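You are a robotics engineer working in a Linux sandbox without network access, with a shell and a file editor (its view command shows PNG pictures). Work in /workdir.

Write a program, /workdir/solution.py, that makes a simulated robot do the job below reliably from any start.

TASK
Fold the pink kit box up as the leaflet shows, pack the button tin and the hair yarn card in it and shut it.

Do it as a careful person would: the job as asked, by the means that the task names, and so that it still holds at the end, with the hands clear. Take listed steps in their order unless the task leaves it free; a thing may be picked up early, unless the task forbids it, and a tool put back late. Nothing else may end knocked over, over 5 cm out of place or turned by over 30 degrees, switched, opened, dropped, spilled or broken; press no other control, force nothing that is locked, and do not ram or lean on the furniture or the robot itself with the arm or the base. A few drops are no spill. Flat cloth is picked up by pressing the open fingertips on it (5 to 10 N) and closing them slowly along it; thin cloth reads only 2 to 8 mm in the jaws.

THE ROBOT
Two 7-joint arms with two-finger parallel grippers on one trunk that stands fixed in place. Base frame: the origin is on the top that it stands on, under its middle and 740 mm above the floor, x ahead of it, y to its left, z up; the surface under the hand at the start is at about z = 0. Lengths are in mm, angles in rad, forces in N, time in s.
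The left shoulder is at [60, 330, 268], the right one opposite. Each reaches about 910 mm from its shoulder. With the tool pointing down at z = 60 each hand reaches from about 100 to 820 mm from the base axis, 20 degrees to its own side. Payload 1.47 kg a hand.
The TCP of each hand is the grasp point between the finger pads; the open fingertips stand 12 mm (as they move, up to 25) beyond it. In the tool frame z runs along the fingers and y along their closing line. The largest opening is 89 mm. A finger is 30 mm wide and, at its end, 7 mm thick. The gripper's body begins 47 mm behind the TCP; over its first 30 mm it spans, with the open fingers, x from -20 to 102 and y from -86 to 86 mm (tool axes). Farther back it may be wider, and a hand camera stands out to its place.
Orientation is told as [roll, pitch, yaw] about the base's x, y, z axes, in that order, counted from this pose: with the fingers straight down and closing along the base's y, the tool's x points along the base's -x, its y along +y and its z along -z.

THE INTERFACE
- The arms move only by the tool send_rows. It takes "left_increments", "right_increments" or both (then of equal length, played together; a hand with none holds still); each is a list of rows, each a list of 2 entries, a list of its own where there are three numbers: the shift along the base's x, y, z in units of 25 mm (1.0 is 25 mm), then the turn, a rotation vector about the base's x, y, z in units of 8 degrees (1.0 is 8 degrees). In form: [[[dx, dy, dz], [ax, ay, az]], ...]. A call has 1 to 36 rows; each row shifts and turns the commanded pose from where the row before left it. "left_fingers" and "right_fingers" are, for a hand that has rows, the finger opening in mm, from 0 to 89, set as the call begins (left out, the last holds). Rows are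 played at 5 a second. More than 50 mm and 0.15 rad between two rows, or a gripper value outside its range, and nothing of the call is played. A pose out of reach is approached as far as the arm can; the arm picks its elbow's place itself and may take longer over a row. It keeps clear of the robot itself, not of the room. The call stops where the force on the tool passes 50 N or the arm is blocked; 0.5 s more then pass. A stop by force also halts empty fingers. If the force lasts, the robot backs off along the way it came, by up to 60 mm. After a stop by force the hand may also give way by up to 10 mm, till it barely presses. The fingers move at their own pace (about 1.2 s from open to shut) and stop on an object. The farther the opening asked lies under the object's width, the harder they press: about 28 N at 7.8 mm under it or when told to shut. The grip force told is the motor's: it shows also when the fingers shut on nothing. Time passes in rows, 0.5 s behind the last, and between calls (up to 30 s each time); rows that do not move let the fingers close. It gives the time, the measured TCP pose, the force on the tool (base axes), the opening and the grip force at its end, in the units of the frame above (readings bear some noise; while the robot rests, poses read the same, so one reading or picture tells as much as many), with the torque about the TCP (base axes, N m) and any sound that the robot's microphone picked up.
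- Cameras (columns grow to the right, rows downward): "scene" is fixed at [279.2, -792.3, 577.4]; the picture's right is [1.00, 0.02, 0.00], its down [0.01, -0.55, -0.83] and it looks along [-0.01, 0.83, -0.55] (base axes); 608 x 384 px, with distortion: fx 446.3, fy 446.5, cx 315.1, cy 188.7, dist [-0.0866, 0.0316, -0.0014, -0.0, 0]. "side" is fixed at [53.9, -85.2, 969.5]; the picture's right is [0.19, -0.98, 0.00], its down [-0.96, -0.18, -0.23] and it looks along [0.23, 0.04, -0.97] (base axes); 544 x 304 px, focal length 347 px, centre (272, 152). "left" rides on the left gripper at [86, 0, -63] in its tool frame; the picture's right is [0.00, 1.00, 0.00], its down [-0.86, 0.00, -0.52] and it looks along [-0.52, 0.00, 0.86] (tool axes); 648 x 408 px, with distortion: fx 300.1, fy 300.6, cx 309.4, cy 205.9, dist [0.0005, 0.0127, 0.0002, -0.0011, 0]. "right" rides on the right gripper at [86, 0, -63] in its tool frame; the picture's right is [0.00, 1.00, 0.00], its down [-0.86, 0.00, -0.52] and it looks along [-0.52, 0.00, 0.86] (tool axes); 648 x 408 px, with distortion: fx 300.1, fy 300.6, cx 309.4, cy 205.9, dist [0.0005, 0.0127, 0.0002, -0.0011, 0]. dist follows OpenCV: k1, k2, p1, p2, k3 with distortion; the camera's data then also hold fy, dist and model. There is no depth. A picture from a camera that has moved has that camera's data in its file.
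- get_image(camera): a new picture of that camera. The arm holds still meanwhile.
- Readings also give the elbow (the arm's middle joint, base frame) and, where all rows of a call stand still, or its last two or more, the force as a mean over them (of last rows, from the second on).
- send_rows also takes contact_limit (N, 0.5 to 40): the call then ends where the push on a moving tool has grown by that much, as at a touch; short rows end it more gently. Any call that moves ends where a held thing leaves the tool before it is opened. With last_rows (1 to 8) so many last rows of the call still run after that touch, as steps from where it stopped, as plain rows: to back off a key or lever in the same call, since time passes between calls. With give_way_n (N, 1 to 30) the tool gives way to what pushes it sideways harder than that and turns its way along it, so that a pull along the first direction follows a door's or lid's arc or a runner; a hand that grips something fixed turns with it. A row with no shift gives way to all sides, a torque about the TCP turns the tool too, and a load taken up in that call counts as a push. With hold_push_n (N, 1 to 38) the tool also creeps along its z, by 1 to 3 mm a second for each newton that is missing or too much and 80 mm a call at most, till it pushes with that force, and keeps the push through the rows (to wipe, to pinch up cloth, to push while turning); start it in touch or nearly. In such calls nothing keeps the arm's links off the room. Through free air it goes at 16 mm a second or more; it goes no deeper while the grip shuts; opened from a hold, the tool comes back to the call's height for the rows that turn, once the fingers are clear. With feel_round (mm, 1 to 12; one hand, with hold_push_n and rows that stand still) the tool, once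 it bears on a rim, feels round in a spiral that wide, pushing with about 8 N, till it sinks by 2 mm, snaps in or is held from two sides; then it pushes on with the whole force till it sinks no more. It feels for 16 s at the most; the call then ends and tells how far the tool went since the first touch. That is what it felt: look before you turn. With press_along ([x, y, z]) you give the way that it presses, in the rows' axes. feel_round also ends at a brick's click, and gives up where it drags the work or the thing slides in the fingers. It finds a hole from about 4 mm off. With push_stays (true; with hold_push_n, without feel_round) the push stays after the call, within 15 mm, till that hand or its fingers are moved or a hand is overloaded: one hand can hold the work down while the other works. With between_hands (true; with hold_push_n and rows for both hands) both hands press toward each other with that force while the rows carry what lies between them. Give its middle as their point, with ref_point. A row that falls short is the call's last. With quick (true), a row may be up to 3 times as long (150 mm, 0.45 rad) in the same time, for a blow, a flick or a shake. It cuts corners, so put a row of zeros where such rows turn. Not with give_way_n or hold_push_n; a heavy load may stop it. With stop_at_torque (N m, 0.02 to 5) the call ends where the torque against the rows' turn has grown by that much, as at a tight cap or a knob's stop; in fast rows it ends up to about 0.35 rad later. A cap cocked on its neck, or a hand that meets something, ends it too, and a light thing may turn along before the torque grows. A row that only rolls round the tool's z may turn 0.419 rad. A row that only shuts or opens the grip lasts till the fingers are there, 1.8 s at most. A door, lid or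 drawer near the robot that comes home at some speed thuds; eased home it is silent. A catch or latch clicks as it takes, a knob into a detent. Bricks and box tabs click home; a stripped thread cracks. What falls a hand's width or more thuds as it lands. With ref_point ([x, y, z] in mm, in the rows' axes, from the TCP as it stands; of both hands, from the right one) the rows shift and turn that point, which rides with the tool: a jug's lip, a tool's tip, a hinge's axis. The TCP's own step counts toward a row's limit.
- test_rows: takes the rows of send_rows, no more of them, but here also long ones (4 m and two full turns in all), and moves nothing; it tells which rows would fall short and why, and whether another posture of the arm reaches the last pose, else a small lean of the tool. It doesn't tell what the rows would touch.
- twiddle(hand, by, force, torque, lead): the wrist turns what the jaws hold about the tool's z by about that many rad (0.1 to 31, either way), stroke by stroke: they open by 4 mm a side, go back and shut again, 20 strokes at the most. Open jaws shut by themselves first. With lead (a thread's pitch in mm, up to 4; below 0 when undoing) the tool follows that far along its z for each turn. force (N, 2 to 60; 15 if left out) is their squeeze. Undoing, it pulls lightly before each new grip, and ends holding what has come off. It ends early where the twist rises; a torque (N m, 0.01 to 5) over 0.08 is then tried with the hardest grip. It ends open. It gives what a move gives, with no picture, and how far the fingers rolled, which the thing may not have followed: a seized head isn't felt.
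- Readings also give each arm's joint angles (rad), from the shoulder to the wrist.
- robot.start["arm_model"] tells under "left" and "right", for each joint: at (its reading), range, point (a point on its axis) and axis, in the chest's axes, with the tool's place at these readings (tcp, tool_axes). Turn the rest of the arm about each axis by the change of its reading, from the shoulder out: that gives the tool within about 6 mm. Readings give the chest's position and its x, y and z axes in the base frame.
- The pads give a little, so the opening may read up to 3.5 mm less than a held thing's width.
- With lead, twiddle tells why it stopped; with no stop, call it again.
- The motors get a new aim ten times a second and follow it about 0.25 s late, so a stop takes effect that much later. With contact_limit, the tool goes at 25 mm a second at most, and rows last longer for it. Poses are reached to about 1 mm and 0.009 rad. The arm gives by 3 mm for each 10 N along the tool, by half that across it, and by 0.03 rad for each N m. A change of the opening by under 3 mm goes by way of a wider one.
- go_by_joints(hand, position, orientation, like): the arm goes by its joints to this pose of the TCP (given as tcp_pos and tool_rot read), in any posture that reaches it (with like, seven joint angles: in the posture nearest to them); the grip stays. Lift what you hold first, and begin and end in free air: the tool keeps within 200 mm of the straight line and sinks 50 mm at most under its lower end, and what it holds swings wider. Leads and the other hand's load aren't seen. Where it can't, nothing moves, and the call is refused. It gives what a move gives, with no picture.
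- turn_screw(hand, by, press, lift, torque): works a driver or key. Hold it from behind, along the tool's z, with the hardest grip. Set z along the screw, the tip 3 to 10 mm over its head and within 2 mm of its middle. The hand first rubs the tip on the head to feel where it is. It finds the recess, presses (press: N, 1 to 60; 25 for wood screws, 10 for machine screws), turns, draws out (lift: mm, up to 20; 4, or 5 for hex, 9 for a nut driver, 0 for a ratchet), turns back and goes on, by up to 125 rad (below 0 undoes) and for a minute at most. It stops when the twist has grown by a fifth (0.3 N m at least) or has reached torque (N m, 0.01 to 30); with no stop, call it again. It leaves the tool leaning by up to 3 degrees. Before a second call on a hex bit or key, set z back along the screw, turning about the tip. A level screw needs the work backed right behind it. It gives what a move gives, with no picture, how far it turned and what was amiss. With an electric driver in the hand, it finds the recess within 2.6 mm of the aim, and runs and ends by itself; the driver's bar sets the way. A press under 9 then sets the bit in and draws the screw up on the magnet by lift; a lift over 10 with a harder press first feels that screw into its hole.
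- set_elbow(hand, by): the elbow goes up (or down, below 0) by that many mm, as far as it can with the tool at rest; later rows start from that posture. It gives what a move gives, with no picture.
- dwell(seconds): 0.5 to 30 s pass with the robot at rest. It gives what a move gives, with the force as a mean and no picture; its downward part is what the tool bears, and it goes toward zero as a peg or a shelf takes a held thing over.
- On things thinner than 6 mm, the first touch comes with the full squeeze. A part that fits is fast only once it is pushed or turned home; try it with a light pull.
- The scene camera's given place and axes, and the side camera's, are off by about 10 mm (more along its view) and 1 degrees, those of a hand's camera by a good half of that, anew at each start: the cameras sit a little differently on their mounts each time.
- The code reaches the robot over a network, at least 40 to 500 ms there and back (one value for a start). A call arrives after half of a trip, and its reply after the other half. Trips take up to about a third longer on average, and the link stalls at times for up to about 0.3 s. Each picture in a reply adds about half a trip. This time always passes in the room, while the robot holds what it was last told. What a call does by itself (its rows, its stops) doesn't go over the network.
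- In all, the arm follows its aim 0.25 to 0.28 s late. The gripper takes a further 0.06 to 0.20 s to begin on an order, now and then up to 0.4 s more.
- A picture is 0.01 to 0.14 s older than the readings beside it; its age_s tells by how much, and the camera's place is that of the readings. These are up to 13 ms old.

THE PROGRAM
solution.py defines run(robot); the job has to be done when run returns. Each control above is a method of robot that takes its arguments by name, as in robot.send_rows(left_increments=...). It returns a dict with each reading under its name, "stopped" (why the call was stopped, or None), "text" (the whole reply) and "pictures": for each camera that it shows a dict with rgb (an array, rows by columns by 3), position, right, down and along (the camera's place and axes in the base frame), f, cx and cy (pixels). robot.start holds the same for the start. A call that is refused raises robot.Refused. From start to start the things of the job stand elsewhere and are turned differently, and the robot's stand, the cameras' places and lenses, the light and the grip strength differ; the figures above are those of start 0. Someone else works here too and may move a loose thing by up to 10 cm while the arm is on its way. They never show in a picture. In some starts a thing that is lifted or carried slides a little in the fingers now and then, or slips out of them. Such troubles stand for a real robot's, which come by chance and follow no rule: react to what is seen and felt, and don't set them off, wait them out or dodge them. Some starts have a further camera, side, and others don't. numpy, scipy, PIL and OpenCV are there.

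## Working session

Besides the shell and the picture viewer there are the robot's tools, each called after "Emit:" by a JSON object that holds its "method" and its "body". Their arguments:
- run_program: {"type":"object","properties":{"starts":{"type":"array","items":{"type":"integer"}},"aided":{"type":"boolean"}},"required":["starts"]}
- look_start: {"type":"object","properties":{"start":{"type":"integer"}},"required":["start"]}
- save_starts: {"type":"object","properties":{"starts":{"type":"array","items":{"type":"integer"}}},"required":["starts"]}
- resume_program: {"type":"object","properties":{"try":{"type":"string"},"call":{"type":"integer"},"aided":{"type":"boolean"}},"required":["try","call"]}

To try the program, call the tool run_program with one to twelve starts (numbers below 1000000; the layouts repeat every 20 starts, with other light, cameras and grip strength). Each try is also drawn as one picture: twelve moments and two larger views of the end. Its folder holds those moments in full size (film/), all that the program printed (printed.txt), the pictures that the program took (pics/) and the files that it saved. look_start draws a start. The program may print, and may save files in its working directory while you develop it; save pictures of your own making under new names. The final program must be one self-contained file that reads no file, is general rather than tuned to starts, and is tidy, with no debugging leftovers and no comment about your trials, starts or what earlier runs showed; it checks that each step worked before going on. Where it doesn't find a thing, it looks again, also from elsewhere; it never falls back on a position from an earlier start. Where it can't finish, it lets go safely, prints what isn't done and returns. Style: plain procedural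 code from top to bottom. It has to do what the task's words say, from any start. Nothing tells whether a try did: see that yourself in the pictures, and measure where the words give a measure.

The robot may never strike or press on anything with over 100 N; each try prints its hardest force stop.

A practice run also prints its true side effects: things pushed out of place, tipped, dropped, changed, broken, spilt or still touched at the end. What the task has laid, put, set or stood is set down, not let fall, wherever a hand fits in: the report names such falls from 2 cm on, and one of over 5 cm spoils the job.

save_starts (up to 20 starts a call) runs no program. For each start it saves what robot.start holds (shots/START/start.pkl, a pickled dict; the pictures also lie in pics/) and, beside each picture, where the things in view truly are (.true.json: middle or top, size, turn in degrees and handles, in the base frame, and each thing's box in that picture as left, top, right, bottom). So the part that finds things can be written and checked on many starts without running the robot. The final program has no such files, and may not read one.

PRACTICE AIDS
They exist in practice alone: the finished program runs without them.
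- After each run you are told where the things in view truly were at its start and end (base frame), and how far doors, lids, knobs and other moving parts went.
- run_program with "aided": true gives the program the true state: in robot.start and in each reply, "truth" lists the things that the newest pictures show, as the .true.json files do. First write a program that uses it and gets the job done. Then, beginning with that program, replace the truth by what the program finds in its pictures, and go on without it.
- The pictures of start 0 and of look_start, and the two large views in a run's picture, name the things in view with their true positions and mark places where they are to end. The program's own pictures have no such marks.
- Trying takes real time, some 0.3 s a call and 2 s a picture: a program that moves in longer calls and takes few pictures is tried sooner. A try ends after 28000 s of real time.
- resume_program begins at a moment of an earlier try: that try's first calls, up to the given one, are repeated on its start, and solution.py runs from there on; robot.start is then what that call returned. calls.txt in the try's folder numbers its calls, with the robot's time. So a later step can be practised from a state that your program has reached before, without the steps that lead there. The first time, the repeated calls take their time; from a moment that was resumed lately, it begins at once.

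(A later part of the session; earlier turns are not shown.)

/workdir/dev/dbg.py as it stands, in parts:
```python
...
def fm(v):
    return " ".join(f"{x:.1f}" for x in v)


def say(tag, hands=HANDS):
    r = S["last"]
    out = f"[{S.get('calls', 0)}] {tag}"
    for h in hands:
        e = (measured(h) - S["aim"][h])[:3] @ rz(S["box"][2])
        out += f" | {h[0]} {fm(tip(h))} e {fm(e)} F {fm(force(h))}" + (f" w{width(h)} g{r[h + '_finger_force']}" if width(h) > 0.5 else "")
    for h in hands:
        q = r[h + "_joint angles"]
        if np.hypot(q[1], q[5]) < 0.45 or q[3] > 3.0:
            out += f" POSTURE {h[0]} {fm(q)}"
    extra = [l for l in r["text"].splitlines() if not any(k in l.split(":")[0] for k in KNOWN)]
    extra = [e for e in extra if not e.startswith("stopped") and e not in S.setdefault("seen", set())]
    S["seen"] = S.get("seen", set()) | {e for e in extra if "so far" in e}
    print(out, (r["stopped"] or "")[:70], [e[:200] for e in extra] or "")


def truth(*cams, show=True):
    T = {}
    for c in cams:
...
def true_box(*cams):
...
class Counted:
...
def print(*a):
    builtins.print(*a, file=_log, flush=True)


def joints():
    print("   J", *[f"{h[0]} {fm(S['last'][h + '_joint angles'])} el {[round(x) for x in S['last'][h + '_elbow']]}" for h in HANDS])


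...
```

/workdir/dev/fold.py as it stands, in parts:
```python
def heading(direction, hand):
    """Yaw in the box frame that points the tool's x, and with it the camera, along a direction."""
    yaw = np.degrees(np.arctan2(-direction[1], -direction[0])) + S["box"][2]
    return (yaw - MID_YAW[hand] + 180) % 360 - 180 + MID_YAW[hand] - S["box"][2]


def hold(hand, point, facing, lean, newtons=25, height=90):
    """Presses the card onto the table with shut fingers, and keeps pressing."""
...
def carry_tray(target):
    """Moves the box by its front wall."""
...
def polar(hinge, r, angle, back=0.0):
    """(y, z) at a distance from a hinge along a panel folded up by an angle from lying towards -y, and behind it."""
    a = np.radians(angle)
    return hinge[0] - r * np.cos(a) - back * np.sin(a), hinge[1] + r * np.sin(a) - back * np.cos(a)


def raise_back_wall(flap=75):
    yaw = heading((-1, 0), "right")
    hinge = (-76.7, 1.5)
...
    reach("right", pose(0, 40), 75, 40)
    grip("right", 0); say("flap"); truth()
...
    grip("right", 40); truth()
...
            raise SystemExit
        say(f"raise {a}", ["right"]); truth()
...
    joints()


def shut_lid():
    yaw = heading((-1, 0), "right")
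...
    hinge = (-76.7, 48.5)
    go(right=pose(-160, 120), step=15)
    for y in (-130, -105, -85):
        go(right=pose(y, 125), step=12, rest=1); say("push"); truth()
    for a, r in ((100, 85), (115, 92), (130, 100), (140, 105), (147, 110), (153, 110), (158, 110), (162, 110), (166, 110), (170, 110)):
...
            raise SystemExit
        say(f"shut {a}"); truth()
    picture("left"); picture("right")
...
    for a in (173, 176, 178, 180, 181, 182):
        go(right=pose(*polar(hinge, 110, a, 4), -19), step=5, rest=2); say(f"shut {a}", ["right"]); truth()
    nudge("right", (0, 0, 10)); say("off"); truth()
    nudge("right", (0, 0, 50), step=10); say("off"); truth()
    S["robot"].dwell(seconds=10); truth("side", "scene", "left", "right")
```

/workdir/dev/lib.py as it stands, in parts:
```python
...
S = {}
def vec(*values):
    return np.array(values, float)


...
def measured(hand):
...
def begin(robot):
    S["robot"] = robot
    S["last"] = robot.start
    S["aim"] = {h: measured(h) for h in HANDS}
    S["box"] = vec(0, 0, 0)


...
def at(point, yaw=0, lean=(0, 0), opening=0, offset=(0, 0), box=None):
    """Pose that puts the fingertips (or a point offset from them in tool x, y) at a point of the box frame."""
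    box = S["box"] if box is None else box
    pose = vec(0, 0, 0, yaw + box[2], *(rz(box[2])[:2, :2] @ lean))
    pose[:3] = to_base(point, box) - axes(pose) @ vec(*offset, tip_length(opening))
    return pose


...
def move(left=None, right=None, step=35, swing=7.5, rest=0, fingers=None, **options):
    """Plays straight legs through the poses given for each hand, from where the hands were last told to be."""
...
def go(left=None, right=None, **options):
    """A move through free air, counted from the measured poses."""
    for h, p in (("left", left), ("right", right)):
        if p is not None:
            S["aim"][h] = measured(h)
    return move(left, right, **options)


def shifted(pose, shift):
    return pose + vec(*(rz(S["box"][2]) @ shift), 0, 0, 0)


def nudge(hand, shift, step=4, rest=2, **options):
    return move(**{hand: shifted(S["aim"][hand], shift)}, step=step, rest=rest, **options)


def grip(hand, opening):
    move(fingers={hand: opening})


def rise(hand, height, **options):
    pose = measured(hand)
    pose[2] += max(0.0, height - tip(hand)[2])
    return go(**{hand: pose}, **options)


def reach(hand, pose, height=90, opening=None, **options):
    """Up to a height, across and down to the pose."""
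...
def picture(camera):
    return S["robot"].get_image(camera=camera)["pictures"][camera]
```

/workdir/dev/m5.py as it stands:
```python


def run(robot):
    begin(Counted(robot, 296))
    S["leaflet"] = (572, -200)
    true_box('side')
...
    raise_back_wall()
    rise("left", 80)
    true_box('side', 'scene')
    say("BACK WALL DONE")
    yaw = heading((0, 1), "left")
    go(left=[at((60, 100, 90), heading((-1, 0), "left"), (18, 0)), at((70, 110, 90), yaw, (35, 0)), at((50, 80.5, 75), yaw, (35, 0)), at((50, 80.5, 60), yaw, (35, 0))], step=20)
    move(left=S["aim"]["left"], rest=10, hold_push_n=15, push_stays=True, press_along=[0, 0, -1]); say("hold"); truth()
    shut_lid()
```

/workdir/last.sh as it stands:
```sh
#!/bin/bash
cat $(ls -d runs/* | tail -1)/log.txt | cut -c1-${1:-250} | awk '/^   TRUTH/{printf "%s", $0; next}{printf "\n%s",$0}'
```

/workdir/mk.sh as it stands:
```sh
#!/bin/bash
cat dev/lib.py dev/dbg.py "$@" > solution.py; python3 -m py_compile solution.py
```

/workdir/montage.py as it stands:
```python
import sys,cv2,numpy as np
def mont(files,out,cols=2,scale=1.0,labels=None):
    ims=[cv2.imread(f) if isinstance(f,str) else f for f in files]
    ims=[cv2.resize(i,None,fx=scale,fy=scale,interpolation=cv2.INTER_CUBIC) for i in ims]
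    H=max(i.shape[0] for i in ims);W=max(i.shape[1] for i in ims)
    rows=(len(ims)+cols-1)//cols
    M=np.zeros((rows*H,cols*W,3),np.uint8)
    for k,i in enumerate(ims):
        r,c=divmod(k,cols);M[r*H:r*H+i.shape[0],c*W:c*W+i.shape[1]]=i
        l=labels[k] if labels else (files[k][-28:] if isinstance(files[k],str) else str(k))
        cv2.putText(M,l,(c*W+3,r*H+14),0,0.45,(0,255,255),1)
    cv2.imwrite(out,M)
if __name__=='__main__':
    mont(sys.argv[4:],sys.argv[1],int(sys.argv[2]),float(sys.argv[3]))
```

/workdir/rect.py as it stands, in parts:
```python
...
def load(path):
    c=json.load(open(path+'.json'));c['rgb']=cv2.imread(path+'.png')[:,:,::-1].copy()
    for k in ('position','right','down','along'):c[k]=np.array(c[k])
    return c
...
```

```bash
cd /workdir && ./last.sh 220
```

```text
   TRUTH [274.0, 16.0, 2.0] 180.0 0 fw=89.4 iw=94.6 lbe=85.1 llw=86.6 ls=90.3 lf=75.6 rbe=86.4 rlw=86.6 rs=90.2 wt=84.5
   BOX 273.8 15.6 -0.3
[300] hold | l -2.3 4.7 6.9 e -2.4 -0.4 -5.1 F -3.4 5.8 17.9  
   J l -0.2 0.5 1.1 2.4 -0.3 0.8 -2.1 el [225, 323, 514] r 1.1 -0.9 -1.1 2.7 -0.5 1.2 0.5 el [-3, -536, 473]
[303] flap | l -2.1 4.4 6.9 e -2.2 -0.7 -5.1 F -3.8 5.5 20.0 | r -0.3 -270.7 17.6 e -0.2 0.1 1.3 F -0.5 -2.1 0.2 w3.5 g25.3     TRUTH [274.0, 15.0, 2.0] 180.0 0 
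[304] lifted | l -1.1 3.9 6.8 e -1.3 -1.1 -5.2 F -3.0 5.5 22.3 | r 0.7 -209.9 142.2 e 0.9 0.4 -0.6 F 3.1 -1.9 0.4 w3.0 g25.2     TRUTH [275.0, 14.0, 1.0] -180.0 0 bw=27.6 lid=19.5 lf=69.1
[305] back | l -1.2 3.7 6.8 e -1.4 -1.3 -5.2 F -1.4 4.1 18.3 | r 0.3 -253.2 84.0 e 0.1 0.9 1.6 F 4.6 -6.5 1.5 w3.0 g24.7     TRUTH [275.0, 14.0, 1.0] 180.0 0 bw=11.3 lid=12.4 lf=72.1   TRUTH bw=7.1 lid=4.9   TRUTH    TRUTH [275.0, 14.0, 1.0] -180.0 0 
[309] CUT | r 3.6 -264.7 32.0 e 2.5 40.1 -2.7 F -0.9 -0.3 0.5 stopped in row 6 (left hand): the force on the tool passed its limit a ['stops so far: 1, the hardest at 50 N']
[309] raise 12 | r 3.6 -264.7 32.0 e 0.0 0.0 0.0 F -0.9 -0.3 0.5 stopped in row 6 (left hand): the force on the tool passed its limit a    TRUTH [276.0, 28.0, 2.0] -180.0 0 bw=6.2 lf=76.3
[310] raise 20 | r 0.0 -240.6 52.0 e -0.0 -1.4 -0.0 F -0.3 -0.0 -0.2     TRUTH [275.0, 43.0, 2.0] 180.0 0 bw=8.2 lid=5.8 lf=78.4
[311] raise 35 | r 0.3 -219.3 91.6 e 0.2 1.2 -0.9 F 0.1 0.0 0.3     TRUTH [274.0, 56.0, 2.0] -180.0 0 bw=11.5 lid=7.7
[312] raise 50 | r -0.5 -191.6 126.3 e -0.5 0.4 -0.3 F 0.5 0.0 0.3     TRUTH [274.0, 60.0, 2.0] -180.0 0 bw=5.0 lid=3.9 lf=75.7
[313] raise 65 | r 0.5 -155.9 153.3 e 0.5 -0.2 1.1 F -0.9 -0.5 0.1     TRUTH 
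[314] raise 80 | r -0.5 -114.8 167.6 e -0.6 -0.7 0.2 F -0.4 0.8 -0.4     TRUTH 
[315] raise 90 | r 0.3 -84.7 171.6 e 0.4 -0.1 0.1 F 0.1 -0.1 0.4     TRUTH 
[316] raise 97 | r 0.1 -64.4 170.4 e 0.2 -0.4 -0.8 F 0.3 0.0 -0.9     TRUTH 
[317] raise 104 | r 0.2 -43.4 168.9 e 0.2 -0.0 0.6 F -0.4 -0.7 0.4     TRUTH 
  NEAR {'hands': (3, 'row 3/4', [[0, 0, -125], [7, -1, 16]])}
[318] raise 111 | r 0.4 -23.0 163.5 e 0.4 0.2 0.4 F -0.5 -0.0 -0.8     TRUTH 
  NEAR {'hands': (3, 'row 0/13', [[0, 0, -125], [7, -1, 16]])}   TRUTH 
   J l -0.2 0.5 1.1 2.4 -0.3 0.8 -2.1 el [223, 325, 517] r 1.2 -1.2 -1.3 2.9 -0.4 1.0 0.6 el [7, -598, 391]   TRUTH 
   BOX 274.0 60.0 0.0
[322] BACK WALL DONE | l -0.6 -39.6 79.6 e -0.2 0.4 -0.3 F 0.7 -0.3 -0.1 | r -0.7 -225.2 135.9 e 0.5 -0.1 -0.4 F -0.1 -0.1 0.4  
[325] hold | l 49.0 80.0 51.3 e -0.8 -0.4 -8.9 F -3.1 -0.2 12.7 | r -0.7 -225.2 135.9 e 0.4 -0.1 -0.4 F 0.0 0.0 0.0     TRUTH 
[327] push | l 49.3 80.2 51.4 e -0.6 -0.2 -8.8 F -2.4 -0.1 14.5 | r -1.3 -129.6 125.1 e -1.5 0.3 0.1 F 0.3 -0.4 0.1     TRUTH 
[328] push | l 49.3 80.2 51.4 e -0.6 -0.2 -8.8 F -1.9 -0.4 15.3 | r 0.1 -106.1 124.8 e 0.1 -1.1 -0.2 F 0.2 -0.4 0.5     TRUTH 
[329] push | l 49.4 80.2 51.4 e -0.5 -0.2 -8.8 F -2.6 -0.1 14.0 | r -0.1 -83.9 125.9 e 0.0 1.2 1.0 F 0.1 -0.2 0.4     TRUTH 
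[330] shut 100 | l 49.4 80.2 51.4 e -0.5 -0.2 -8.8 F -2.3 -0.7 14.7 | r 0.8 -66.5 132.4 e 1.0 -0.6 -0.5 F 0.0 0.1 0.1     TRUTH 
[331] shut 115 | l 49.5 80.2 51.4 e -0.4 -0.2 -8.8 F -1.8 -0.4 14.2 | r -0.1 -41.8 134.7 e -0.2 -0.4 1.1 F 0.0 0.3 -0.2     TRUTH 
[332] shut 130 | l 49.6 80.2 51.4 e -0.3 -0.2 -8.8 F -1.7 -0.0 14.6 | r 0.4 -15.2 125.7 e 0.4 0.4 -1.9 F 0.2 -0.2 0.2     TRUTH [275.0, 60.0, 2.0] -180.0 0 
[333] shut 140 | l 49.6 80.2 51.4 e -0.3 -0.2 -8.8 F -1.5 0.0 14.5 | r -0.8 0.5 120.8 e -0.9 -0.7 1.8 F 0.1 0.2 -0.2     TRUTH 
[334] shut 147 | l 49.7 80.2 51.3 e -0.2 -0.2 -8.9 F -1.4 -0.4 14.4 | r 0.4 13.8 111.7 e 0.5 0.3 -0.1 F 0.1 0.2 -0.1     TRUTH 
[335] shut 153 | l 49.7 80.2 51.3 e -0.2 -0.2 -8.9 F -1.3 -0.4 14.0 | r -0.1 19.5 101.8 e -0.1 0.1 -0.2 F 0.2 -0.1 -0.4     TRUTH [275.0, 60.0, 2.0] 180.0 0 
[336] shut 158 | l 49.7 80.2 51.2 e -0.2 -0.2 -8.9 F -1.4 -0.1 14.6 | r 0.3 24.4 92.0 e 0.3 0.5 -1.4 F 0.1 0.5 -0.0     TRUTH 
  NEAR {'hands': (3, 'row 3/4', [[-40, -8, -95], [88, 0, -68]])}
[337] shut 162 | l 49.8 80.2 51.2 e -0.1 -0.2 -8.9 F -1.3 -0.1 14.4 | r -0.6 26.8 86.3 e -0.5 0.2 -0.0 F 0.1 0.0 -0.2     TRUTH 
  NEAR {'hands': (-1, 'row 1/4', [[-40, -8, -95], [88, 0, -68]])}
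[338] shut 166 | l 49.8 80.2 51.2 e -0.1 -0.2 -8.9 F -1.2 -0.2 13.9 | r -0.0 28.4 79.1 e -0.1 -0.6 0.2 F 0.2 0.2 0.1     TRUTH 
  NEAR {'hands': (-3, 'row 4/5', [[-40, -8, -95], [88, 0, -68]])}
[339] shut 170 | l 49.8 80.2 51.2 e -0.1 -0.2 -8.9 F -1.1 -0.5 14.2 | r -0.4 30.4 71.9 e -0.4 -0.6 0.3 F -0.2 0.0 -0.2     TRUTH 
  NEAR {'hands': (-2, 'row 0/7', [[-40, -8, -95], [88, 0, -68]])}   TRUTH lfe=89.6
[343] shut 173 | r -0.3 32.1 65.0 e -0.4 0.1 -0.8 F -0.3 -0.0 -0.1     TRUTH 
[344] shut 176 | r -0.5 32.9 60.3 e -0.6 0.2 0.2 F 0.3 0.1 -0.2     TRUTH 
[345] shut 178 | r 0.6 32.7 56.4 e 0.5 -0.3 0.1 F 0.2 0.1 -0.1     TRUTH 
[346] shut 180 | r 0.3 33.7 52.7 e 0.4 0.3 0.1 F 0.3 0.3 -0.4     TRUTH 
[347] shut 181 | r 0.6 33.3 50.7 e 0.5 0.0 0.2 F 0.0 0.1 0.3     TRUTH 
[348] shut 182 | r -0.8 33.3 48.5 e -0.9 -0.1 -0.1 F 0.0 -0.2 0.0     TRUTH 
[349] off | l 79.3 140.8 87.4 e -0.6 0.4 -3.8 F 0.1 0.0 -0.0 | r -0.7 33.4 58.0 e -0.8 0.0 -0.6 F -0.0 -0.1 0.1     TRUTH 
[350] off | l 79.2 140.8 87.4 e -0.7 0.4 -3.8 F 0.0 0.3 0.0 | r 0.9 33.2 108.1 e 0.8 -0.2 -0.5 F -0.3 -0.0 -0.0     TRUTH    TRUTH 
```

```bash
cd /workdir && python3 - <<'E'
s=open('dev/fold.py').read()
i=s.index('def raise_back_wall')
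s=s[:i]+'''def raise_back_wall(flap=75):
    yaw = heading((-1, 0), "right")
    hinge = (-76.7, 1.5)
    pose = lambda a, opening, r=16: at((0, *polar(polar(hinge, 189, a), r, a + flap)), yaw, (12, a + flap - 90), opening)
    reach("right", pose(0, 40), 75, 40)
    grip("right", 0); say("flap"); truth()
    go(right=[pose(a, 3) for a in (8, 16, 24, 32, 40, 48)], step=15, swing=4); say("lifted"); truth()
    grip("right", 40); truth()
    pose2 = lambda y, z, lean=-40: at((0, y, z), yaw, (12, lean))
    go(right=[pose2(-240, 175, 10), pose2(-305, 120, -20)], step=20); truth()
    go(right=[pose2(-305, 15)], fingers={"right": 0}, step=20); truth()
    go(right=[pose2(-254, 15)], step=15); say("under"); truth()
    for a, r in ((14, 176), (24, 174), (35, 172), (50, 172), (65, 170), (80, 160), (88, 145), (95, 130), (100, 120), (105, 115)):
        if not go(right=pose2(*polar(hinge, r, a, 8)), step=12, rest=1):
            raise SystemExit
        say(f"raise {a}", ["right"]); truth()
    go(right=[pose2(*polar(hinge, 150, a, 8)) for a in (90, 70, 50)], step=15); truth()
    joints()


def shut_lid():
    yaw = heading((-1, 0), "right")
    pose = lambda y, z, lean=-40: at((0, y, z), yaw, (5, lean))
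    hinge = (-76.7, 48.5)
    go(right=pose(-160, 120), step=15)
    for y in (-130, -105, -85):
        go(right=pose(y, 125), step=12, rest=1); say("push"); truth()
    for a, r in ((100, 85), (115, 92), (130, 100), (140, 105), (147, 110), (153, 110), (158, 110), (162, 110), (166, 110), (170, 110)):
        if not go(right=pose(*polar(hinge, r, a, 4), -40 + (a - 100) * 0.3), step=8, rest=2):
            raise SystemExit
        say(f"shut {a}"); truth()
    picture("left"); picture("right")
    go(left=[shifted(measured("left"), (0, 0, 12)), shifted(measured("left"), (30, 60, 40))], step=15); truth()
    for a in (173, 176, 178, 180, 181, 182):
        go(right=pose(*polar(hinge, 110, a, 4), -19), step=5, rest=2); say(f"shut {a}", ["right"]); truth()
    nudge("right", (0, 0, 10)); say("off"); truth()
    nudge("right", (0, 0, 50), step=10); say("off"); truth()
    S["robot"].dwell(seconds=10); truth("side", "scene", "left", "right")
'''
open('dev/fold.py','w').write(s)
s=open('dev/m5.py').read()
s=s.replace('''    reach("right", at((20, -300, 100), heading((1, 0), "right"), (15, -15)))
    hold("left", (0, 5), (-1, 0), (18, 0), 20); joints()''','''    reach("left", at((0, 20, 100), heading((-1, 0), "left"), (18, 0)))
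    reach("right", at((20, -280, 100), heading((-1, 0), "right"), (15, -15)))
    hold("left", (0, 20), (-1, 0), (18, 0), 20); joints()''')
open('dev/m5.py','w').write(s)
E
./mk.sh dev/fold.py dev/m5.py
```

```text
(no output)
```

Emit:
{"method": "resume_program", "body": {"try": "026_start7", "call": 296, "aided": true}}

```text
start 7: the program ran to its end; ended at 670 s after 40 calls; force stops 1, the hardest at 64 N; side effects: ts guide was pushed out of place; kit box lid is still touched; kit box left dust is still touched; picture: runs/030_start7/film.png
truly, at the start (base frame, mm): pink kit box middle [283.0, -113.0, 2.0], turned 166.0 degrees; button tin middle [521.0, 6.0, 10.0], turned 100.0 degrees; pink kit box inside top [283.0, -114.0, 3.0], turned 166.0 degrees; hair yarn card middle [473.0, -210.0, 10.0], turned -64.0 degrees; kit box leaflet middle [678.0, -223.0, 133.0], turned -99.0 degrees; pink kit box inner wall middle [322.0, 36.0, 2.0], turned to 0.0 degrees (shut 90.0, open 0.0); pink kit box wall top middle [315.0, 11.0, 2.0], turned to -0.0 degrees (shut 90.0, open 0.0); pink kit box left lid wing middle [321.0, -327.0, 2.0], turned to 0.0 degrees (shut 90.0, open 0.0); pink kit box left front ear middle [406.0, -38.0, 2.0], turned to -0.0 degrees (shut 90.0, open 0.0); thumb nut middle [440.0, 184.0, 8.0], turned -99.0 degrees; pink kit box front wall middle [308.0, -15.0, 2.0], turned to -0.0 degrees (shut 90.0, open 0.0); thread guide ring middle [315.0, 189.0, 6.0], turned -99.0 degrees; pink kit box left back ear middle [355.0, -234.0, 2.0], turned to 0.0 degrees (shut 90.0, open 0.0); thick mast rod middle [445.0, 275.0, 54.0], turned -99.0 degrees; spool pin middle [390.0, 283.0, 40.0], turned -99.0 degrees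; white mast rod middle [499.0, 266.0, 53.0], turned -99.0 degrees
truly, at the end (base frame, mm): pink kit box middle [291.0, 165.0, 2.0], turned 171.0 degrees; button tin middle [521.0, 6.0, 10.0], turned 100.0 degrees; pink kit box inside top [291.0, 163.0, 3.0], turned 171.0 degrees; hair yarn card middle [473.0, -210.0, 10.0], turned -64.0 degrees; pink kit box left side middle [367.0, 154.0, 25.0], turned to 88.7 degrees (shut 90.0, open 0.0); pink kit box lid middle [279.0, 88.0, 99.0], turned to 72.2 degrees (shut 90.0, open 0.0); pink kit box lid flap middle [287.0, 138.0, 163.0], turned to 61.1 degrees (shut 90.0, open 0.0); pink kit box left lid wing middle [355.0, 94.0, 94.0], turned to 82.6 degrees (shut 90.0, open 0.0); pink kit box left back ear middle [330.0, 83.0, 26.0], turned to 85.2 degrees (shut 90.0, open 0.0); pink kit box right lid wing middle [209.0, 116.0, 94.0], turned to 82.8 degrees (shut 90.0, open 0.0); pink kit box wall top middle [302.0, 238.0, 49.0], turned to 84.4 degrees (shut 90.0, open 0.0); pink kit box inner wall middle [301.0, 234.0, 26.0], turned to 94.7 degrees (shut 90.0, open 0.0); thumb nut middle [440.0, 184.0, 8.0], turned -99.0 degrees; pink kit box front wall middle [303.0, 241.0, 25.0], turned to 89.4 degrees (shut 90.0, open 0.0); pink kit box back wall middle [277.0, 73.0, 18.0], turned to 44.2 degrees (shut 90.0, open 0.0); pink kit box right back ear middle [230.0, 99.0, 26.0], turned to 86.1 degrees (shut 90.0, open 0.0)
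truly, parts that move: pink kit box inner wall turns from 90 (shut) to 0 (open) degrees: 0 at the start, 0 to 94.7 on the way, 94.7 at the end; pink kit box wall top turns from 90 (shut) to 0 (open) degrees: -0 at the start, -0 to 84.7 on the way, 84.4 at the end; pink kit box left lid wing turns from 90 (shut) to 0 (open) degrees: 0 at the start, 0 to 86.6 on the way, 82.6 at the end; pink kit box left front ear turns from 90 (shut) to 0 (open) degrees: -0 at the start, -0 to -0 on the way, -0 at the end; pink kit box front wall turns from 90 (shut) to 0 (open) degrees: -0 at the start, -0 to 90.7 on the way, 89.4 at the end; pink kit box left back ear turns from 90 (shut) to 0 (open) degrees: 0 at the start, 0 to 87 on the way, 85.2 at the end; pink kit box right lid wing turns from 90 (shut) to 0 (open) degrees: 86.6 at the start, 82.8 to 86.6 on the way, 82.8 at the end; pink kit box lid flap turns from 90 (shut) to 0 (open) degrees: 75.6 at the start, 59.6 to 90.4 on the way, 61.1 at the end
```

```bash
cd /workdir && ./last.sh 220
```

```text
   TRUTH [274.0, 16.0, 2.0] 180.0 0 fw=89.4 iw=94.6 lbe=85.1 llw=86.6 ls=90.3 lf=75.6 rbe=86.4 rlw=86.6 rs=90.2 wt=84.5
   BOX 273.8 15.6 -0.3
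[301] hold | l -3.3 21.1 6.8 e -3.3 1.1 -5.2 F -4.6 5.3 18.7  
   J l -0.3 0.5 1.1 2.4 -0.3 0.8 -2.1 el [215, 331, 524] r 1.4 -1.6 -1.3 2.7 -0.9 1.6 -2.2 el [63, -628, 286]
[303] CUT | r 5.2 -274.4 41.2 e -17.5 5.3 -58.0 F -0.8 -0.0 -0.6 w40.0 g0.1 stopped in row 4 (right hand): the arm was blocked (forearm on somethi ['the right forearm leant on something, up to 62 N', 'hardest press of ba
[304] flap | l -2.9 20.8 6.8 e -3.0 0.8 -5.2 F -4.7 5.6 21.0 | r 5.6 -274.7 40.5 e 0.4 -0.5 -0.1 F -0.1 0.1 0.0 w2.8 g24.2  ['the right forearm leant on something, up to 19 N']   TRUTH [274.0, 15.0, 2.0] 180.0 0 lf=78.2
[305] lifted | l -2.1 19.3 6.9 e -2.2 -0.6 -5.1 F -4.6 1.7 18.3 | r -0.8 -192.4 155.3 e -0.8 1.9 -0.1 F 1.7 -1.0 -0.8 w2.3 g23.7  ['the right forearm leant on something, up to 16 N']   TRUTH [274.0, 15.0, 2.0] 178.0 0 bw=31.1 lid=13.5 lf=90.4   TRUTH [274.0, 15.0, 1.0] 178.0 0 bw=6.6 lid=-1.5 lf=75.7
[307] CUT | r -0.4 -284.2 138.3 e 0.6 -108.9 -14.0 F -0.4 0.5 -0.2 w39.8 g0.0 stopped in row 9 (right hand): the arm was blocked; the commanded pose ['the right forearm leant on something, up to 21 N', 'stops so far: 2']   TRUTH [274.0, 15.0, 2.0] 178.0 0 
  NEAR {'right table': (7, 'row 7/8', [[0, -42, -38]])}   TRUTH 
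[309] under | l -2.0 19.3 7.7 e -2.1 -0.6 -4.3 F 0.8 -0.1 1.6 | r -0.5 -253.3 15.5 e -0.5 0.8 0.5 F 0.5 -1.5 0.2     TRUTH [274.0, 34.0, 2.0] 178.0 0 lf=87.2
[310] raise 14 | r -1.1 -249.8 36.4 e -1.1 -0.4 0.1 F -0.6 -0.6 0.1     TRUTH [274.0, 35.0, 2.0] 178.0 0 bw=11.0 lid=0.5 lf=80.1
[311] raise 24 | r 0.4 -238.9 64.7 e 0.3 -0.1 -0.3 F -0.2 -0.8 0.3     TRUTH [274.0, 37.0, 2.0] 178.0 0 bw=17.2 lid=4.0 lf=76.4
[312] raise 35 | r -0.2 -221.7 93.3 e -0.3 0.6 -0.3 F 0.6 -1.4 0.6     TRUTH [273.0, 42.0, 2.0] 178.0 0 bw=23.6 lid=7.9
[313] raise 50 | r -0.4 -193.1 128.9 e -0.2 0.3 0.7 F -0.4 -0.4 -0.8     TRUTH bw=34.9 lbe=85.7 lid=11.7
[314] raise 65 | r -0.2 -156.0 151.9 e -0.2 -0.2 -0.3 F -0.1 0.8 -0.6     TRUTH [273.0, 43.0, 2.0] 178.0 0 bw=48.1 lbe=87.0
[315] raise 80 | r 0.2 -112.5 158.6 e 0.1 -0.1 1.0 F 0.2 -0.5 2.5     TRUTH [273.0, 50.0, 2.0] 178.0 0 bw=38.8 lbe=86.1 lid=39.7
[316] raise 88 | r 0.9 -89.6 144.4 e 0.8 0.2 -1.7 F -0.7 -0.1 -0.3  ['the right forearm leant on something, up to 5 N']   TRUTH bw=36.0 lid=52.8 lf=75.8
[317] raise 95 | r -0.5 -74.0 132.2 e -0.3 -0.7 0.5 F -0.7 -0.3 -0.1     TRUTH [273.0, 55.0, 2.0] 178.0 0 bw=39.8 lid=53.8
[318] raise 100 | r 0.1 -64.8 122.1 e -0.1 -1.1 1.1 F -0.5 -1.2 0.3     TRUTH [273.0, 61.0, 2.0] 178.0 0 lid=55.5 lf=69.9
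[319] raise 105 | r -0.7 -54.6 114.3 e -0.5 0.1 -0.4 F -1.8 -6.0 1.7     TRUTH [279.0, 80.0, 2.0] 175.0 0 bw=32.3 lid=60.3 lf=59.6
[320] CUT | r 2.8 -107.0 144.9 e 3.0 -52.1 31.1 F 0.5 0.1 0.2 stopped in row 8 (right hand): the arm was blocked (forearm on somethi ['the right forearm leant on something, up to 52 N', 'stops so far: 3']   TRUTH [280.0, 81.0, 2.0] 175.0 0 bw=30.4 lid=40.1 lf=60.8
   J l -0.3 0.5 1.1 2.4 -0.3 0.7 -2.1 el [216, 328, 522] r 1.6 -1.4 -1.4 2.8 -0.9 0.9 -2.0 el [110, -619, 313]   TRUTH 
   BOX 280.0 81.0 -5.0
[323] BACK WALL DONE | l -4.0 -46.1 79.5 e -0.1 0.8 -0.5 F -0.3 -0.8 0.1 | r 11.2 -172.2 145.0 e 0.0 -0.1 0.0 F 0.1 -0.3 -0.1  
[326] hold | l 52.2 77.9 51.3 e 2.3 -2.6 -8.8 F -2.3 0.6 12.2 | r 11.1 -172.2 145.0 e -0.1 -0.1 0.0 F 0.1 -0.1 0.0     TRUTH [280.0, 84.0, 2.0] 175.0 0 fw=90.5 lid=38.9
[328] push | l 52.6 78.1 51.3 e 2.6 -2.5 -8.7 F -2.1 1.2 15.1 | r -4.5 -129.5 118.4 e -4.3 0.6 -6.5 F 0.2 -0.8 0.6     TRUTH [279.0, 85.0, 2.0] 174.0 0 bw=24.0 lbe=85.4 lid=62.2
[329] push | l 52.7 78.1 51.4 e 2.7 -2.5 -8.6 F -3.0 1.9 17.2 | r 0.3 -106.1 125.9 e 0.5 -1.0 1.0 F -0.1 -0.9 0.0     TRUTH bw=31.6 lid=65.4
[330] push | l 52.8 78.1 51.4 e 2.8 -2.5 -8.6 F -1.8 1.4 13.3 | r 0.2 -83.6 124.9 e 0.1 1.3 -0.2 F 0.3 -0.6 0.7     TRUTH bw=34.5 lid=74.2
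[331] shut 100 | l 53.0 78.6 51.1 e 3.0 -2.0 -9.0 F -2.5 3.0 15.7 | r 0.2 -66.9 134.0 e 0.3 -1.1 1.0 F 0.1 -1.8 0.4     TRUTH [279.0, 85.0, 2.0] 174.0 1 bw=38.8 lbe=86.1 lid=75.3
[332] shut 115 | l 56.1 81.2 51.4 e 5.9 0.5 -8.5 F 2.2 7.3 13.7 | r -3.2 -44.3 137.3 e -3.3 -2.8 3.8 F -6.0 -16.7 14.0     TRUTH [281.0, 102.0, 4.0] 170.0 2 bw=40.5 llw=85.4 lid=74.5 rlw=85.3
[333] shut 130 | l 51.7 79.0 32.2 e 1.7 -1.6 -27.8 F -0.0 -0.0 -0.2 | r 3.0 -13.0 124.6 e 2.9 2.4 -3.1 F -1.1 -3.2 4.0     TRUTH [288.0, 141.0, 2.0] 173.0 0 fw=89.4 lbe=85.3 llw=83.8 ls=88.9 rlw=83.8
[334] shut 140 | l 51.7 79.3 32.3 e 1.7 -1.3 -27.7 F -1.2 0.9 1.3 | r 0.7 -0.6 123.9 e 0.6 -1.7 4.9 F -1.2 -17.1 16.3     TRUTH [289.0, 152.0, 2.0] 171.0 0 bw=42.2 llw=83.1 lid=73.6
[335] shut 147 | l 51.4 79.8 32.4 e 1.3 -0.7 -27.6 F -2.0 2.9 2.2 | r 2.0 13.9 121.5 e 1.6 0.2 9.6 F -0.3 -26.5 35.9     TRUTH [290.0, 165.0, 1.0] 171.0 0 bw=43.8 lid=72.7 rlw=82.9
[336] CUT | r 2.2 13.8 121.7 e -0.1 0.1 0.4 F 0.0 -6.0 4.0 w1.1 g1.3 stopped in row 2 (right hand): the force on the tool passed its limit  ['stops so far: 4, the hardest at 64 N']
```

View /workdir/runs/030_start7/film.png

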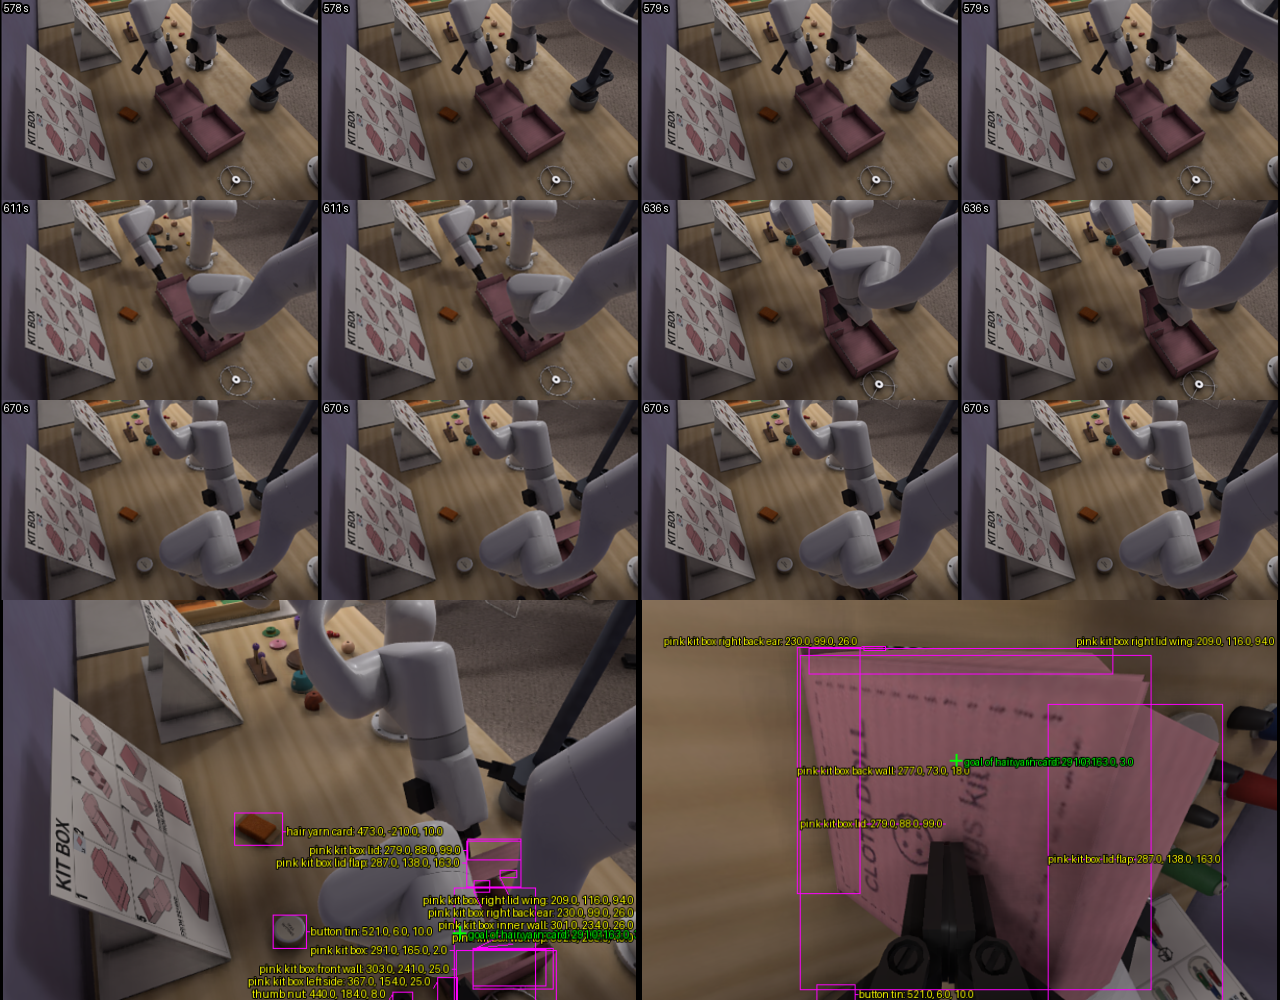

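```bash
cd /workdir && python3 - <<'E'
import json,glob,numpy as np
for s in (7,0,3,1):
    T={}
    for f in glob.glob(f'shots/{s}/pics/*.true.json'):
        d=json.load(open(f))
        d=d if isinstance(d,list) else d.get('things',d)
        for t in d: T[t['name']]=t
    print(s,[(n,t.get('centre'),t.get('size'),t.get('yaw')) for n,t in T.items() if 'pink' not in n and t.get('centre') and (t['centre'][2]>25)])
E
python3 montage.py v/a.png 2 1.2 shots/7/pics/*scene.png shots/3/pics/*scene.png shots/1/pics/*scene.png shots/8/pics/*scene.png
```

```text
7 [('kit box leaflet', [678.0, -223.0, 133.0], [420.0, 193.0, 265.0], -99.0), ('thick mast rod', [445.0, 275.0, 54.0], [19.0, 19.0, 97.0], -99.0), ('spool pin', [390.0, 283.0, 40.0], [8.0, 8.0, 70.0], -99.0), ('white mast rod', [499.0, 266.0, 53.0], [17.0, 17.0, 96.0], -99.0)]
0 [('kit box leaflet', [607.0, -152.0, 133.0], [420.0, 193.0, 265.0], -99.0), ('white mast rod', [428.0, 337.0, 53.0], [17.0, 17.0, 96.0], -99.0), ('thick mast rod', [374.0, 345.0, 54.0], [19.0, 19.0, 97.0], -99.0), ('spool pin', [320.0, 354.0, 40.0], [8.0, 8.0, 70.0], -99.0)]
3 [('kit box leaflet', [572.0, -188.0, 133.0], [420.0, 193.0, 265.0], -99.0), ('white mast rod', [393.0, 301.0, 53.0], [17.0, 17.0, 96.0], -99.0), ('thick mast rod', [339.0, 310.0, 54.0], [19.0, 19.0, 97.0], -99.0), ('spool pin', [284.0, 319.0, 40.0], [8.0, 8.0, 70.0], -99.0)]
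1 [('white mast rod', [463.0, 231.0, 53.0], [17.0, 17.0, 96.0], -99.0), ('bead doll leaflet', [387.0, -785.0, 133.0], [420.0, 193.0, 265.0], -99.0), ('thick mast rod', [409.0, 239.0, 54.0], [19.0, 19.0, 97.0], -99.0), ('kit box leaflet', [643.0, -252.0, 133.0], [420.0, 193.0, 265.0], -98.0)]
```

View /workdir/v/a.png

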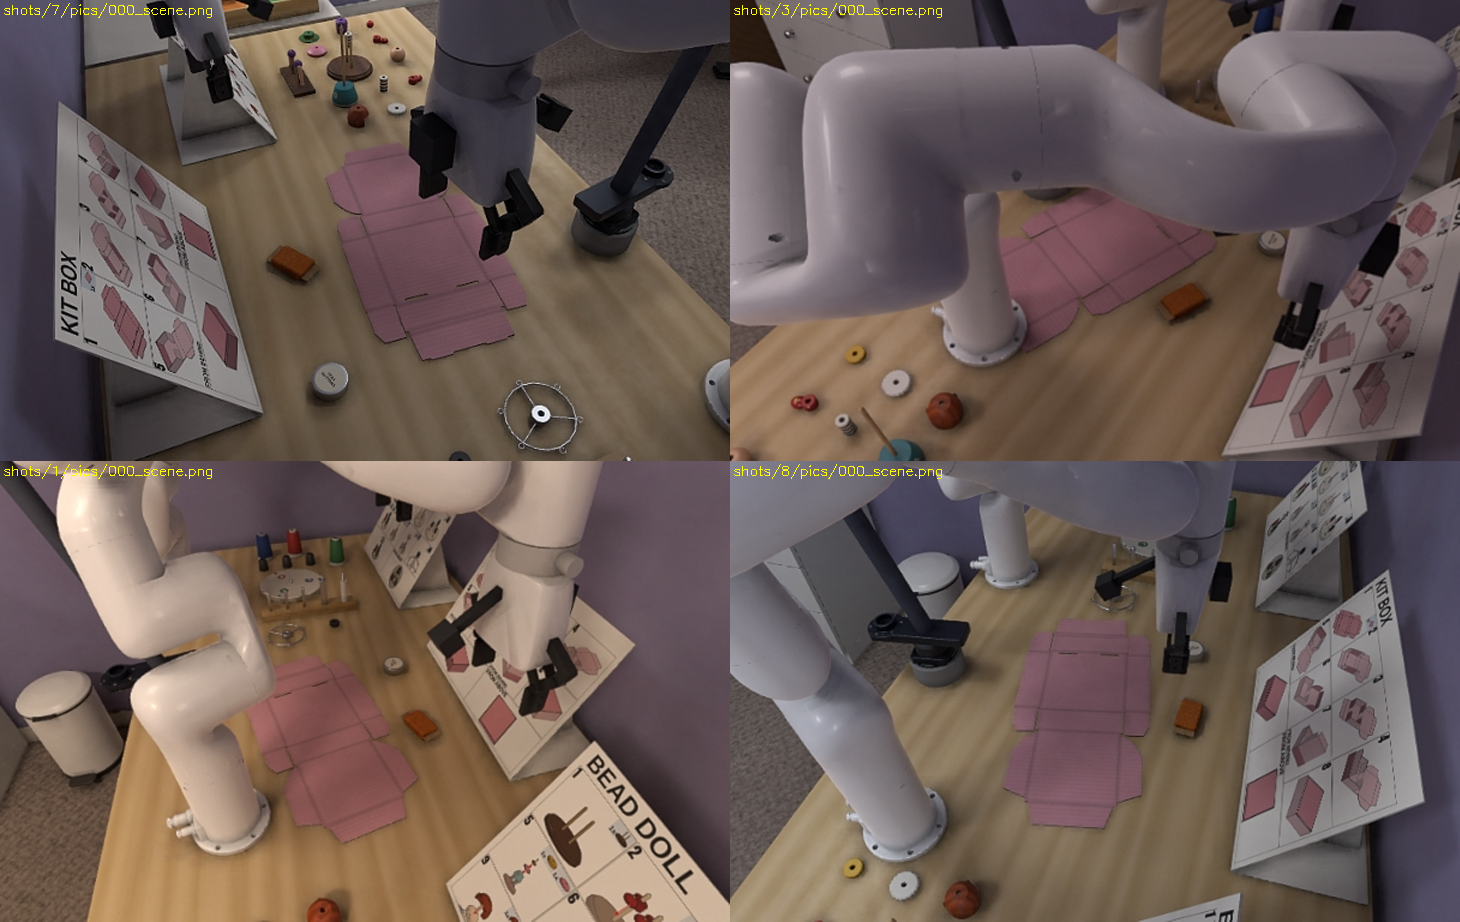

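```bash
cd /workdir
python3 - <<'E'
s=open('dev/dbg.py').read()
s=s.replace('if np.hypot(q[1], q[5]) < 0.45 or q[3] > 3.0:','if np.hypot(q[1], q[5]) < 0.45 or q[3] > 2.9 or r[h + "_elbow"][2] < 430:')
s=s.replace('''out += f" POSTURE {h[0]} {fm(q)}"''','''out += f" POSTURE {h[0]} {fm(q)} z{r[h + '_elbow'][2]:.0f}"''')
s=s.replace('''    print(out, (r["stopped"] or "")[:70], [e[:200] for e in extra] or "")
''','''    print(out, (r["stopped"] or "")[:70], [e[:200] for e in extra] or "")
    if tag == "CUT" and S.get("strict", True) and "held thing" not in (r["stopped"] or "") and "touch" not in (r["stopped"] or ""):
        truth("side", "scene", "left", "right")
        raise SystemExit
''')
open('dev/dbg.py','w').write(s)
s=open('dev/fold.py').read()
i=s.index('def raise_back_wall')
a,b=s[:i],s[i:]
b=b.replace('heading((-1, 0), "right")','heading((1, 0), "right")').replace('(12, a + flap - 90)','(5, a + flap - 90)').replace('(12, lean)','(5, lean)')
b=b.replace('((14, 176), (24, 174), (35, 172), (50, 172), (65, 170), (80, 160), (88, 145), (95, 130), (100, 120), (105, 115))','((14, 176), (24, 172), (35, 166), (50, 162), (65, 162), (80, 164), (88, 166), (95, 168), (100, 170))')
b=b.replace('at((0, y, z), yaw, (5, lean))\n    hinge = (-76.7, 48.5)','at((-35, y, z), yaw, (8, lean))\n    hinge = (-76.7, 48.5)')
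b=b.replace('-40 + (a - 100) * 0.3','-40 + (a - 100) * 0.15').replace('a, 4), -19)','a, 4), -29)')
open('dev/fold.py','w').write(a+b)
open('dev/m5.py','w').write('''

def run(robot):
    begin(Counted(robot, 296))
    S["leaflet"] = (572, -188)
    true_box('side')
    reach("right", at((100, -250, 120), heading((1, 0), "right")))
    reach("left", at((-60, 0, 100), heading((-1, 0), "left")))
    carry_tray(vec(240, -5, 30))
    true_box('side')
    reach("left", at((0, 20, 100), heading((-1, 0), "left"), (22, -3)))
    hold("left", (0, 20), (-1, 0), (22, -3), 20); joints()
    raise_back_wall()
    rise("left", 80)
    true_box('side', 'scene')
    say("BACK WALL DONE")
    yaw = heading((0, 1), "left")
    go(left=[at((60, 100, 90), heading((-1, 0), "left"), (18, 0)), at((70, 110, 90), yaw, (35, 0)), at((50, 80.5, 75), yaw, (35, 0)), at((50, 80.5, 60), yaw, (35, 0))], step=20)
    move(left=S["aim"]["left"], rest=10, hold_push_n=15, push_stays=True, press_along=[0, 0, -1]); say("hold"); truth()
    shut_lid()
''')
E
./mk.sh dev/fold.py dev/m5.py
```

```text
(no output)
```

Emit:
{"method": "resume_program", "body": {"try": "026_start7", "call": 296, "aided": true}}

```text
start 7: the program crashed; ended at 628 s after 20 calls; force stops 0; side effects: kit box is still touched; picture: runs/031_start7/film.png
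truly, at the start (base frame, mm): pink kit box middle [283.0, -113.0, 2.0], turned 166.0 degrees; button tin middle [521.0, 6.0, 10.0], turned 100.0 degrees; pink kit box inside top [283.0, -114.0, 3.0], turned 166.0 degrees; hair yarn card middle [473.0, -210.0, 10.0], turned -64.0 degrees; kit box leaflet middle [678.0, -223.0, 133.0], turned -99.0 degrees; pink kit box inner wall middle [322.0, 36.0, 2.0], turned to 0.0 degrees (shut 90.0, open 0.0); pink kit box wall top middle [315.0, 11.0, 2.0], turned to -0.0 degrees (shut 90.0, open 0.0); pink kit box left lid wing middle [321.0, -327.0, 2.0], turned to 0.0 degrees (shut 90.0, open 0.0); pink kit box left front ear middle [406.0, -38.0, 2.0], turned to -0.0 degrees (shut 90.0, open 0.0); thumb nut middle [440.0, 184.0, 8.0], turned -99.0 degrees; pink kit box front wall middle [308.0, -15.0, 2.0], turned to -0.0 degrees (shut 90.0, open 0.0); thread guide ring middle [315.0, 189.0, 6.0], turned -99.0 degrees; pink kit box left back ear middle [355.0, -234.0, 2.0], turned to 0.0 degrees (shut 90.0, open 0.0); thick mast rod middle [445.0, 275.0, 54.0], turned -99.0 degrees; spool pin middle [390.0, 283.0, 40.0], turned -99.0 degrees; white mast rod middle [499.0, 266.0, 53.0], turned -99.0 degrees
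truly, at the end (base frame, mm): pink kit box middle [243.0, -6.0, 1.0], turned -150.0 degrees; button tin middle [521.0, 6.0, 10.0], turned 100.0 degrees; pink kit box inside top [244.0, -7.0, 3.0], turned -150.0 degrees; hair yarn card middle [473.0, -210.0, 10.0], turned -64.0 degrees; pink kit box inner wall middle [208.0, 54.0, 26.0], turned to 96.3 degrees (shut 90.0, open 0.0); pink kit box wall top middle [206.0, 58.0, 49.0], turned to 82.7 degrees (shut 90.0, open 0.0); pink kit box front wall middle [205.0, 61.0, 25.0], turned to 89.4 degrees (shut 90.0, open 0.0); pink kit box left side middle [309.0, 32.0, 25.0], turned to 90.2 degrees (shut 90.0, open 0.0); pink kit box right front ear middle [165.0, 34.0, 25.0], turned to 89.6 degrees (shut 90.0, open 0.0); pink kit box right side middle [177.0, -44.0, 25.0], turned to 90.2 degrees (shut 90.0, open 0.0); pink kit box lid flap middle [375.0, -237.0, 50.0], turned to 75.2 degrees (shut 90.0, open 0.0); pink kit box left back ear middle [324.0, -46.0, 25.0], turned to 85.5 degrees (shut 90.0, open 0.0); pink kit box right back ear middle [237.0, -96.0, 25.0], turned to 86.4 degrees (shut 90.0, open 0.0); pink kit box back wall middle [293.0, -93.0, 5.0], turned to 8.2 degrees (shut 90.0, open 0.0); pink kit box lid middle [339.0, -174.0, 20.0], turned to 1.0 degrees (shut 90.0, open 0.0); pink kit box left lid wing middle [403.0, -138.0, 38.0], turned to 86.6 degrees (shut 90.0, open 0.0)
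truly, parts that move: pink kit box inner wall turns from 90 (shut) to 0 (open) degrees: 0 at the start, 0 to 96.3 on the way, 96.3 at the end; pink kit box wall top turns from 90 (shut) to 0 (open) degrees: -0 at the start, -0 to 84.5 on the way, 82.7 at the end; pink kit box left lid wing turns from 90 (shut) to 0 (open) degrees: 0 at the start, 0 to 86.6 on the way, 86.6 at the end; pink kit box left front ear turns from 90 (shut) to 0 (open) degrees: -0 at the start, -0 to -0 on the way, -0 at the end; pink kit box front wall turns from 90 (shut) to 0 (open) degrees: -0 at the start, -0 to 89.7 on the way, 89.4 at the end; pink kit box left back ear turns from 90 (shut) to 0 (open) degrees: 0 at the start, 0 to 86 on the way, 85.5 at the end; pink kit box right lid wing turns from 90 (shut) to 0 (open) degrees: 86.6 at the start, 86.4 to 86.6 on the way, 86.4 at the end; pink kit box lid flap turns from 90 (shut) to 0 (open) degrees: 75.6 at the start, 69.5 to 75.6 on the way, 75.2 at the end
collision ahead
```

```bash
cd /workdir && ./last.sh 220
```

```text
   TRUTH [274.0, 16.0, 2.0] 180.0 0 fw=89.4 iw=94.6 lbe=85.1 llw=86.6 ls=90.3 lf=75.6 rbe=86.4 rlw=86.6 rs=90.2 wt=84.5
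   BOX 273.8 15.6 -0.3
[302] gripped | l -0.1 74.6 19.7 e -0.0 1.3 1.2 F 0.2 0.0 -0.1 w9.8 g28.2 | r 100.7 -249.7 118.1 e 0.8 0.4 -1.9 F -0.1 0.1 -0.2     TRUTH [273.0, 17.0, 2.0] 180.0 0 iw=96.2
[303] moved | l -68.2 42.8 20.2 e 2.6 0.2 0.1 F -0.3 -0.1 0.0 w9.8 g27.3 | r 100.7 -249.7 118.1 e 0.8 0.4 -1.9 F -0.5 -0.8 0.0     TRUTH [242.0, -5.0, 2.0] -150.0 0 wt=82.8
   BOX 242.0 -5.0 30.0
[310] hold | l 0.1 21.7 7.9 e 0.0 1.7 -4.1 F -1.9 6.2 18.7  
   J l 0.0 0.2 0.8 2.5 0.4 0.6 -2.1 el [154, 289, 546] r 1.2 -0.6 -0.9 2.6 -0.6 1.0 0.8 el [56, -474, 528]
[313] flap | l 0.2 21.4 7.9 e 0.1 1.4 -4.1 F -2.1 6.0 20.2 | r -0.4 -270.7 16.3 e -0.3 -0.9 -0.0 F -0.2 -1.4 -0.1 w2.8 g24.5     TRUTH 
[314] lifted | l 0.3 20.7 8.0 e 0.2 0.8 -4.0 F -1.6 6.5 18.6 | r -0.8 -193.0 156.8 e -0.6 1.3 1.5 F 1.0 -0.0 -1.4 w2.9 g24.6     TRUTH [243.0, -6.0, 2.0] -150.0 0 bw=37.4 lbe=86.0 lid=15.7 lf=69.5   TRUTH [243.0, -6.0, 1.0] -150.0 0 bw=8.2 lid=1.0 lf=75.2   TRUTH 
  NEAR {'right leaflet': (-24, 'row 6/7', [[88, 0, -68]]), 'right table': (8, 'row 6/7', [[0, 42, -38]])}
```

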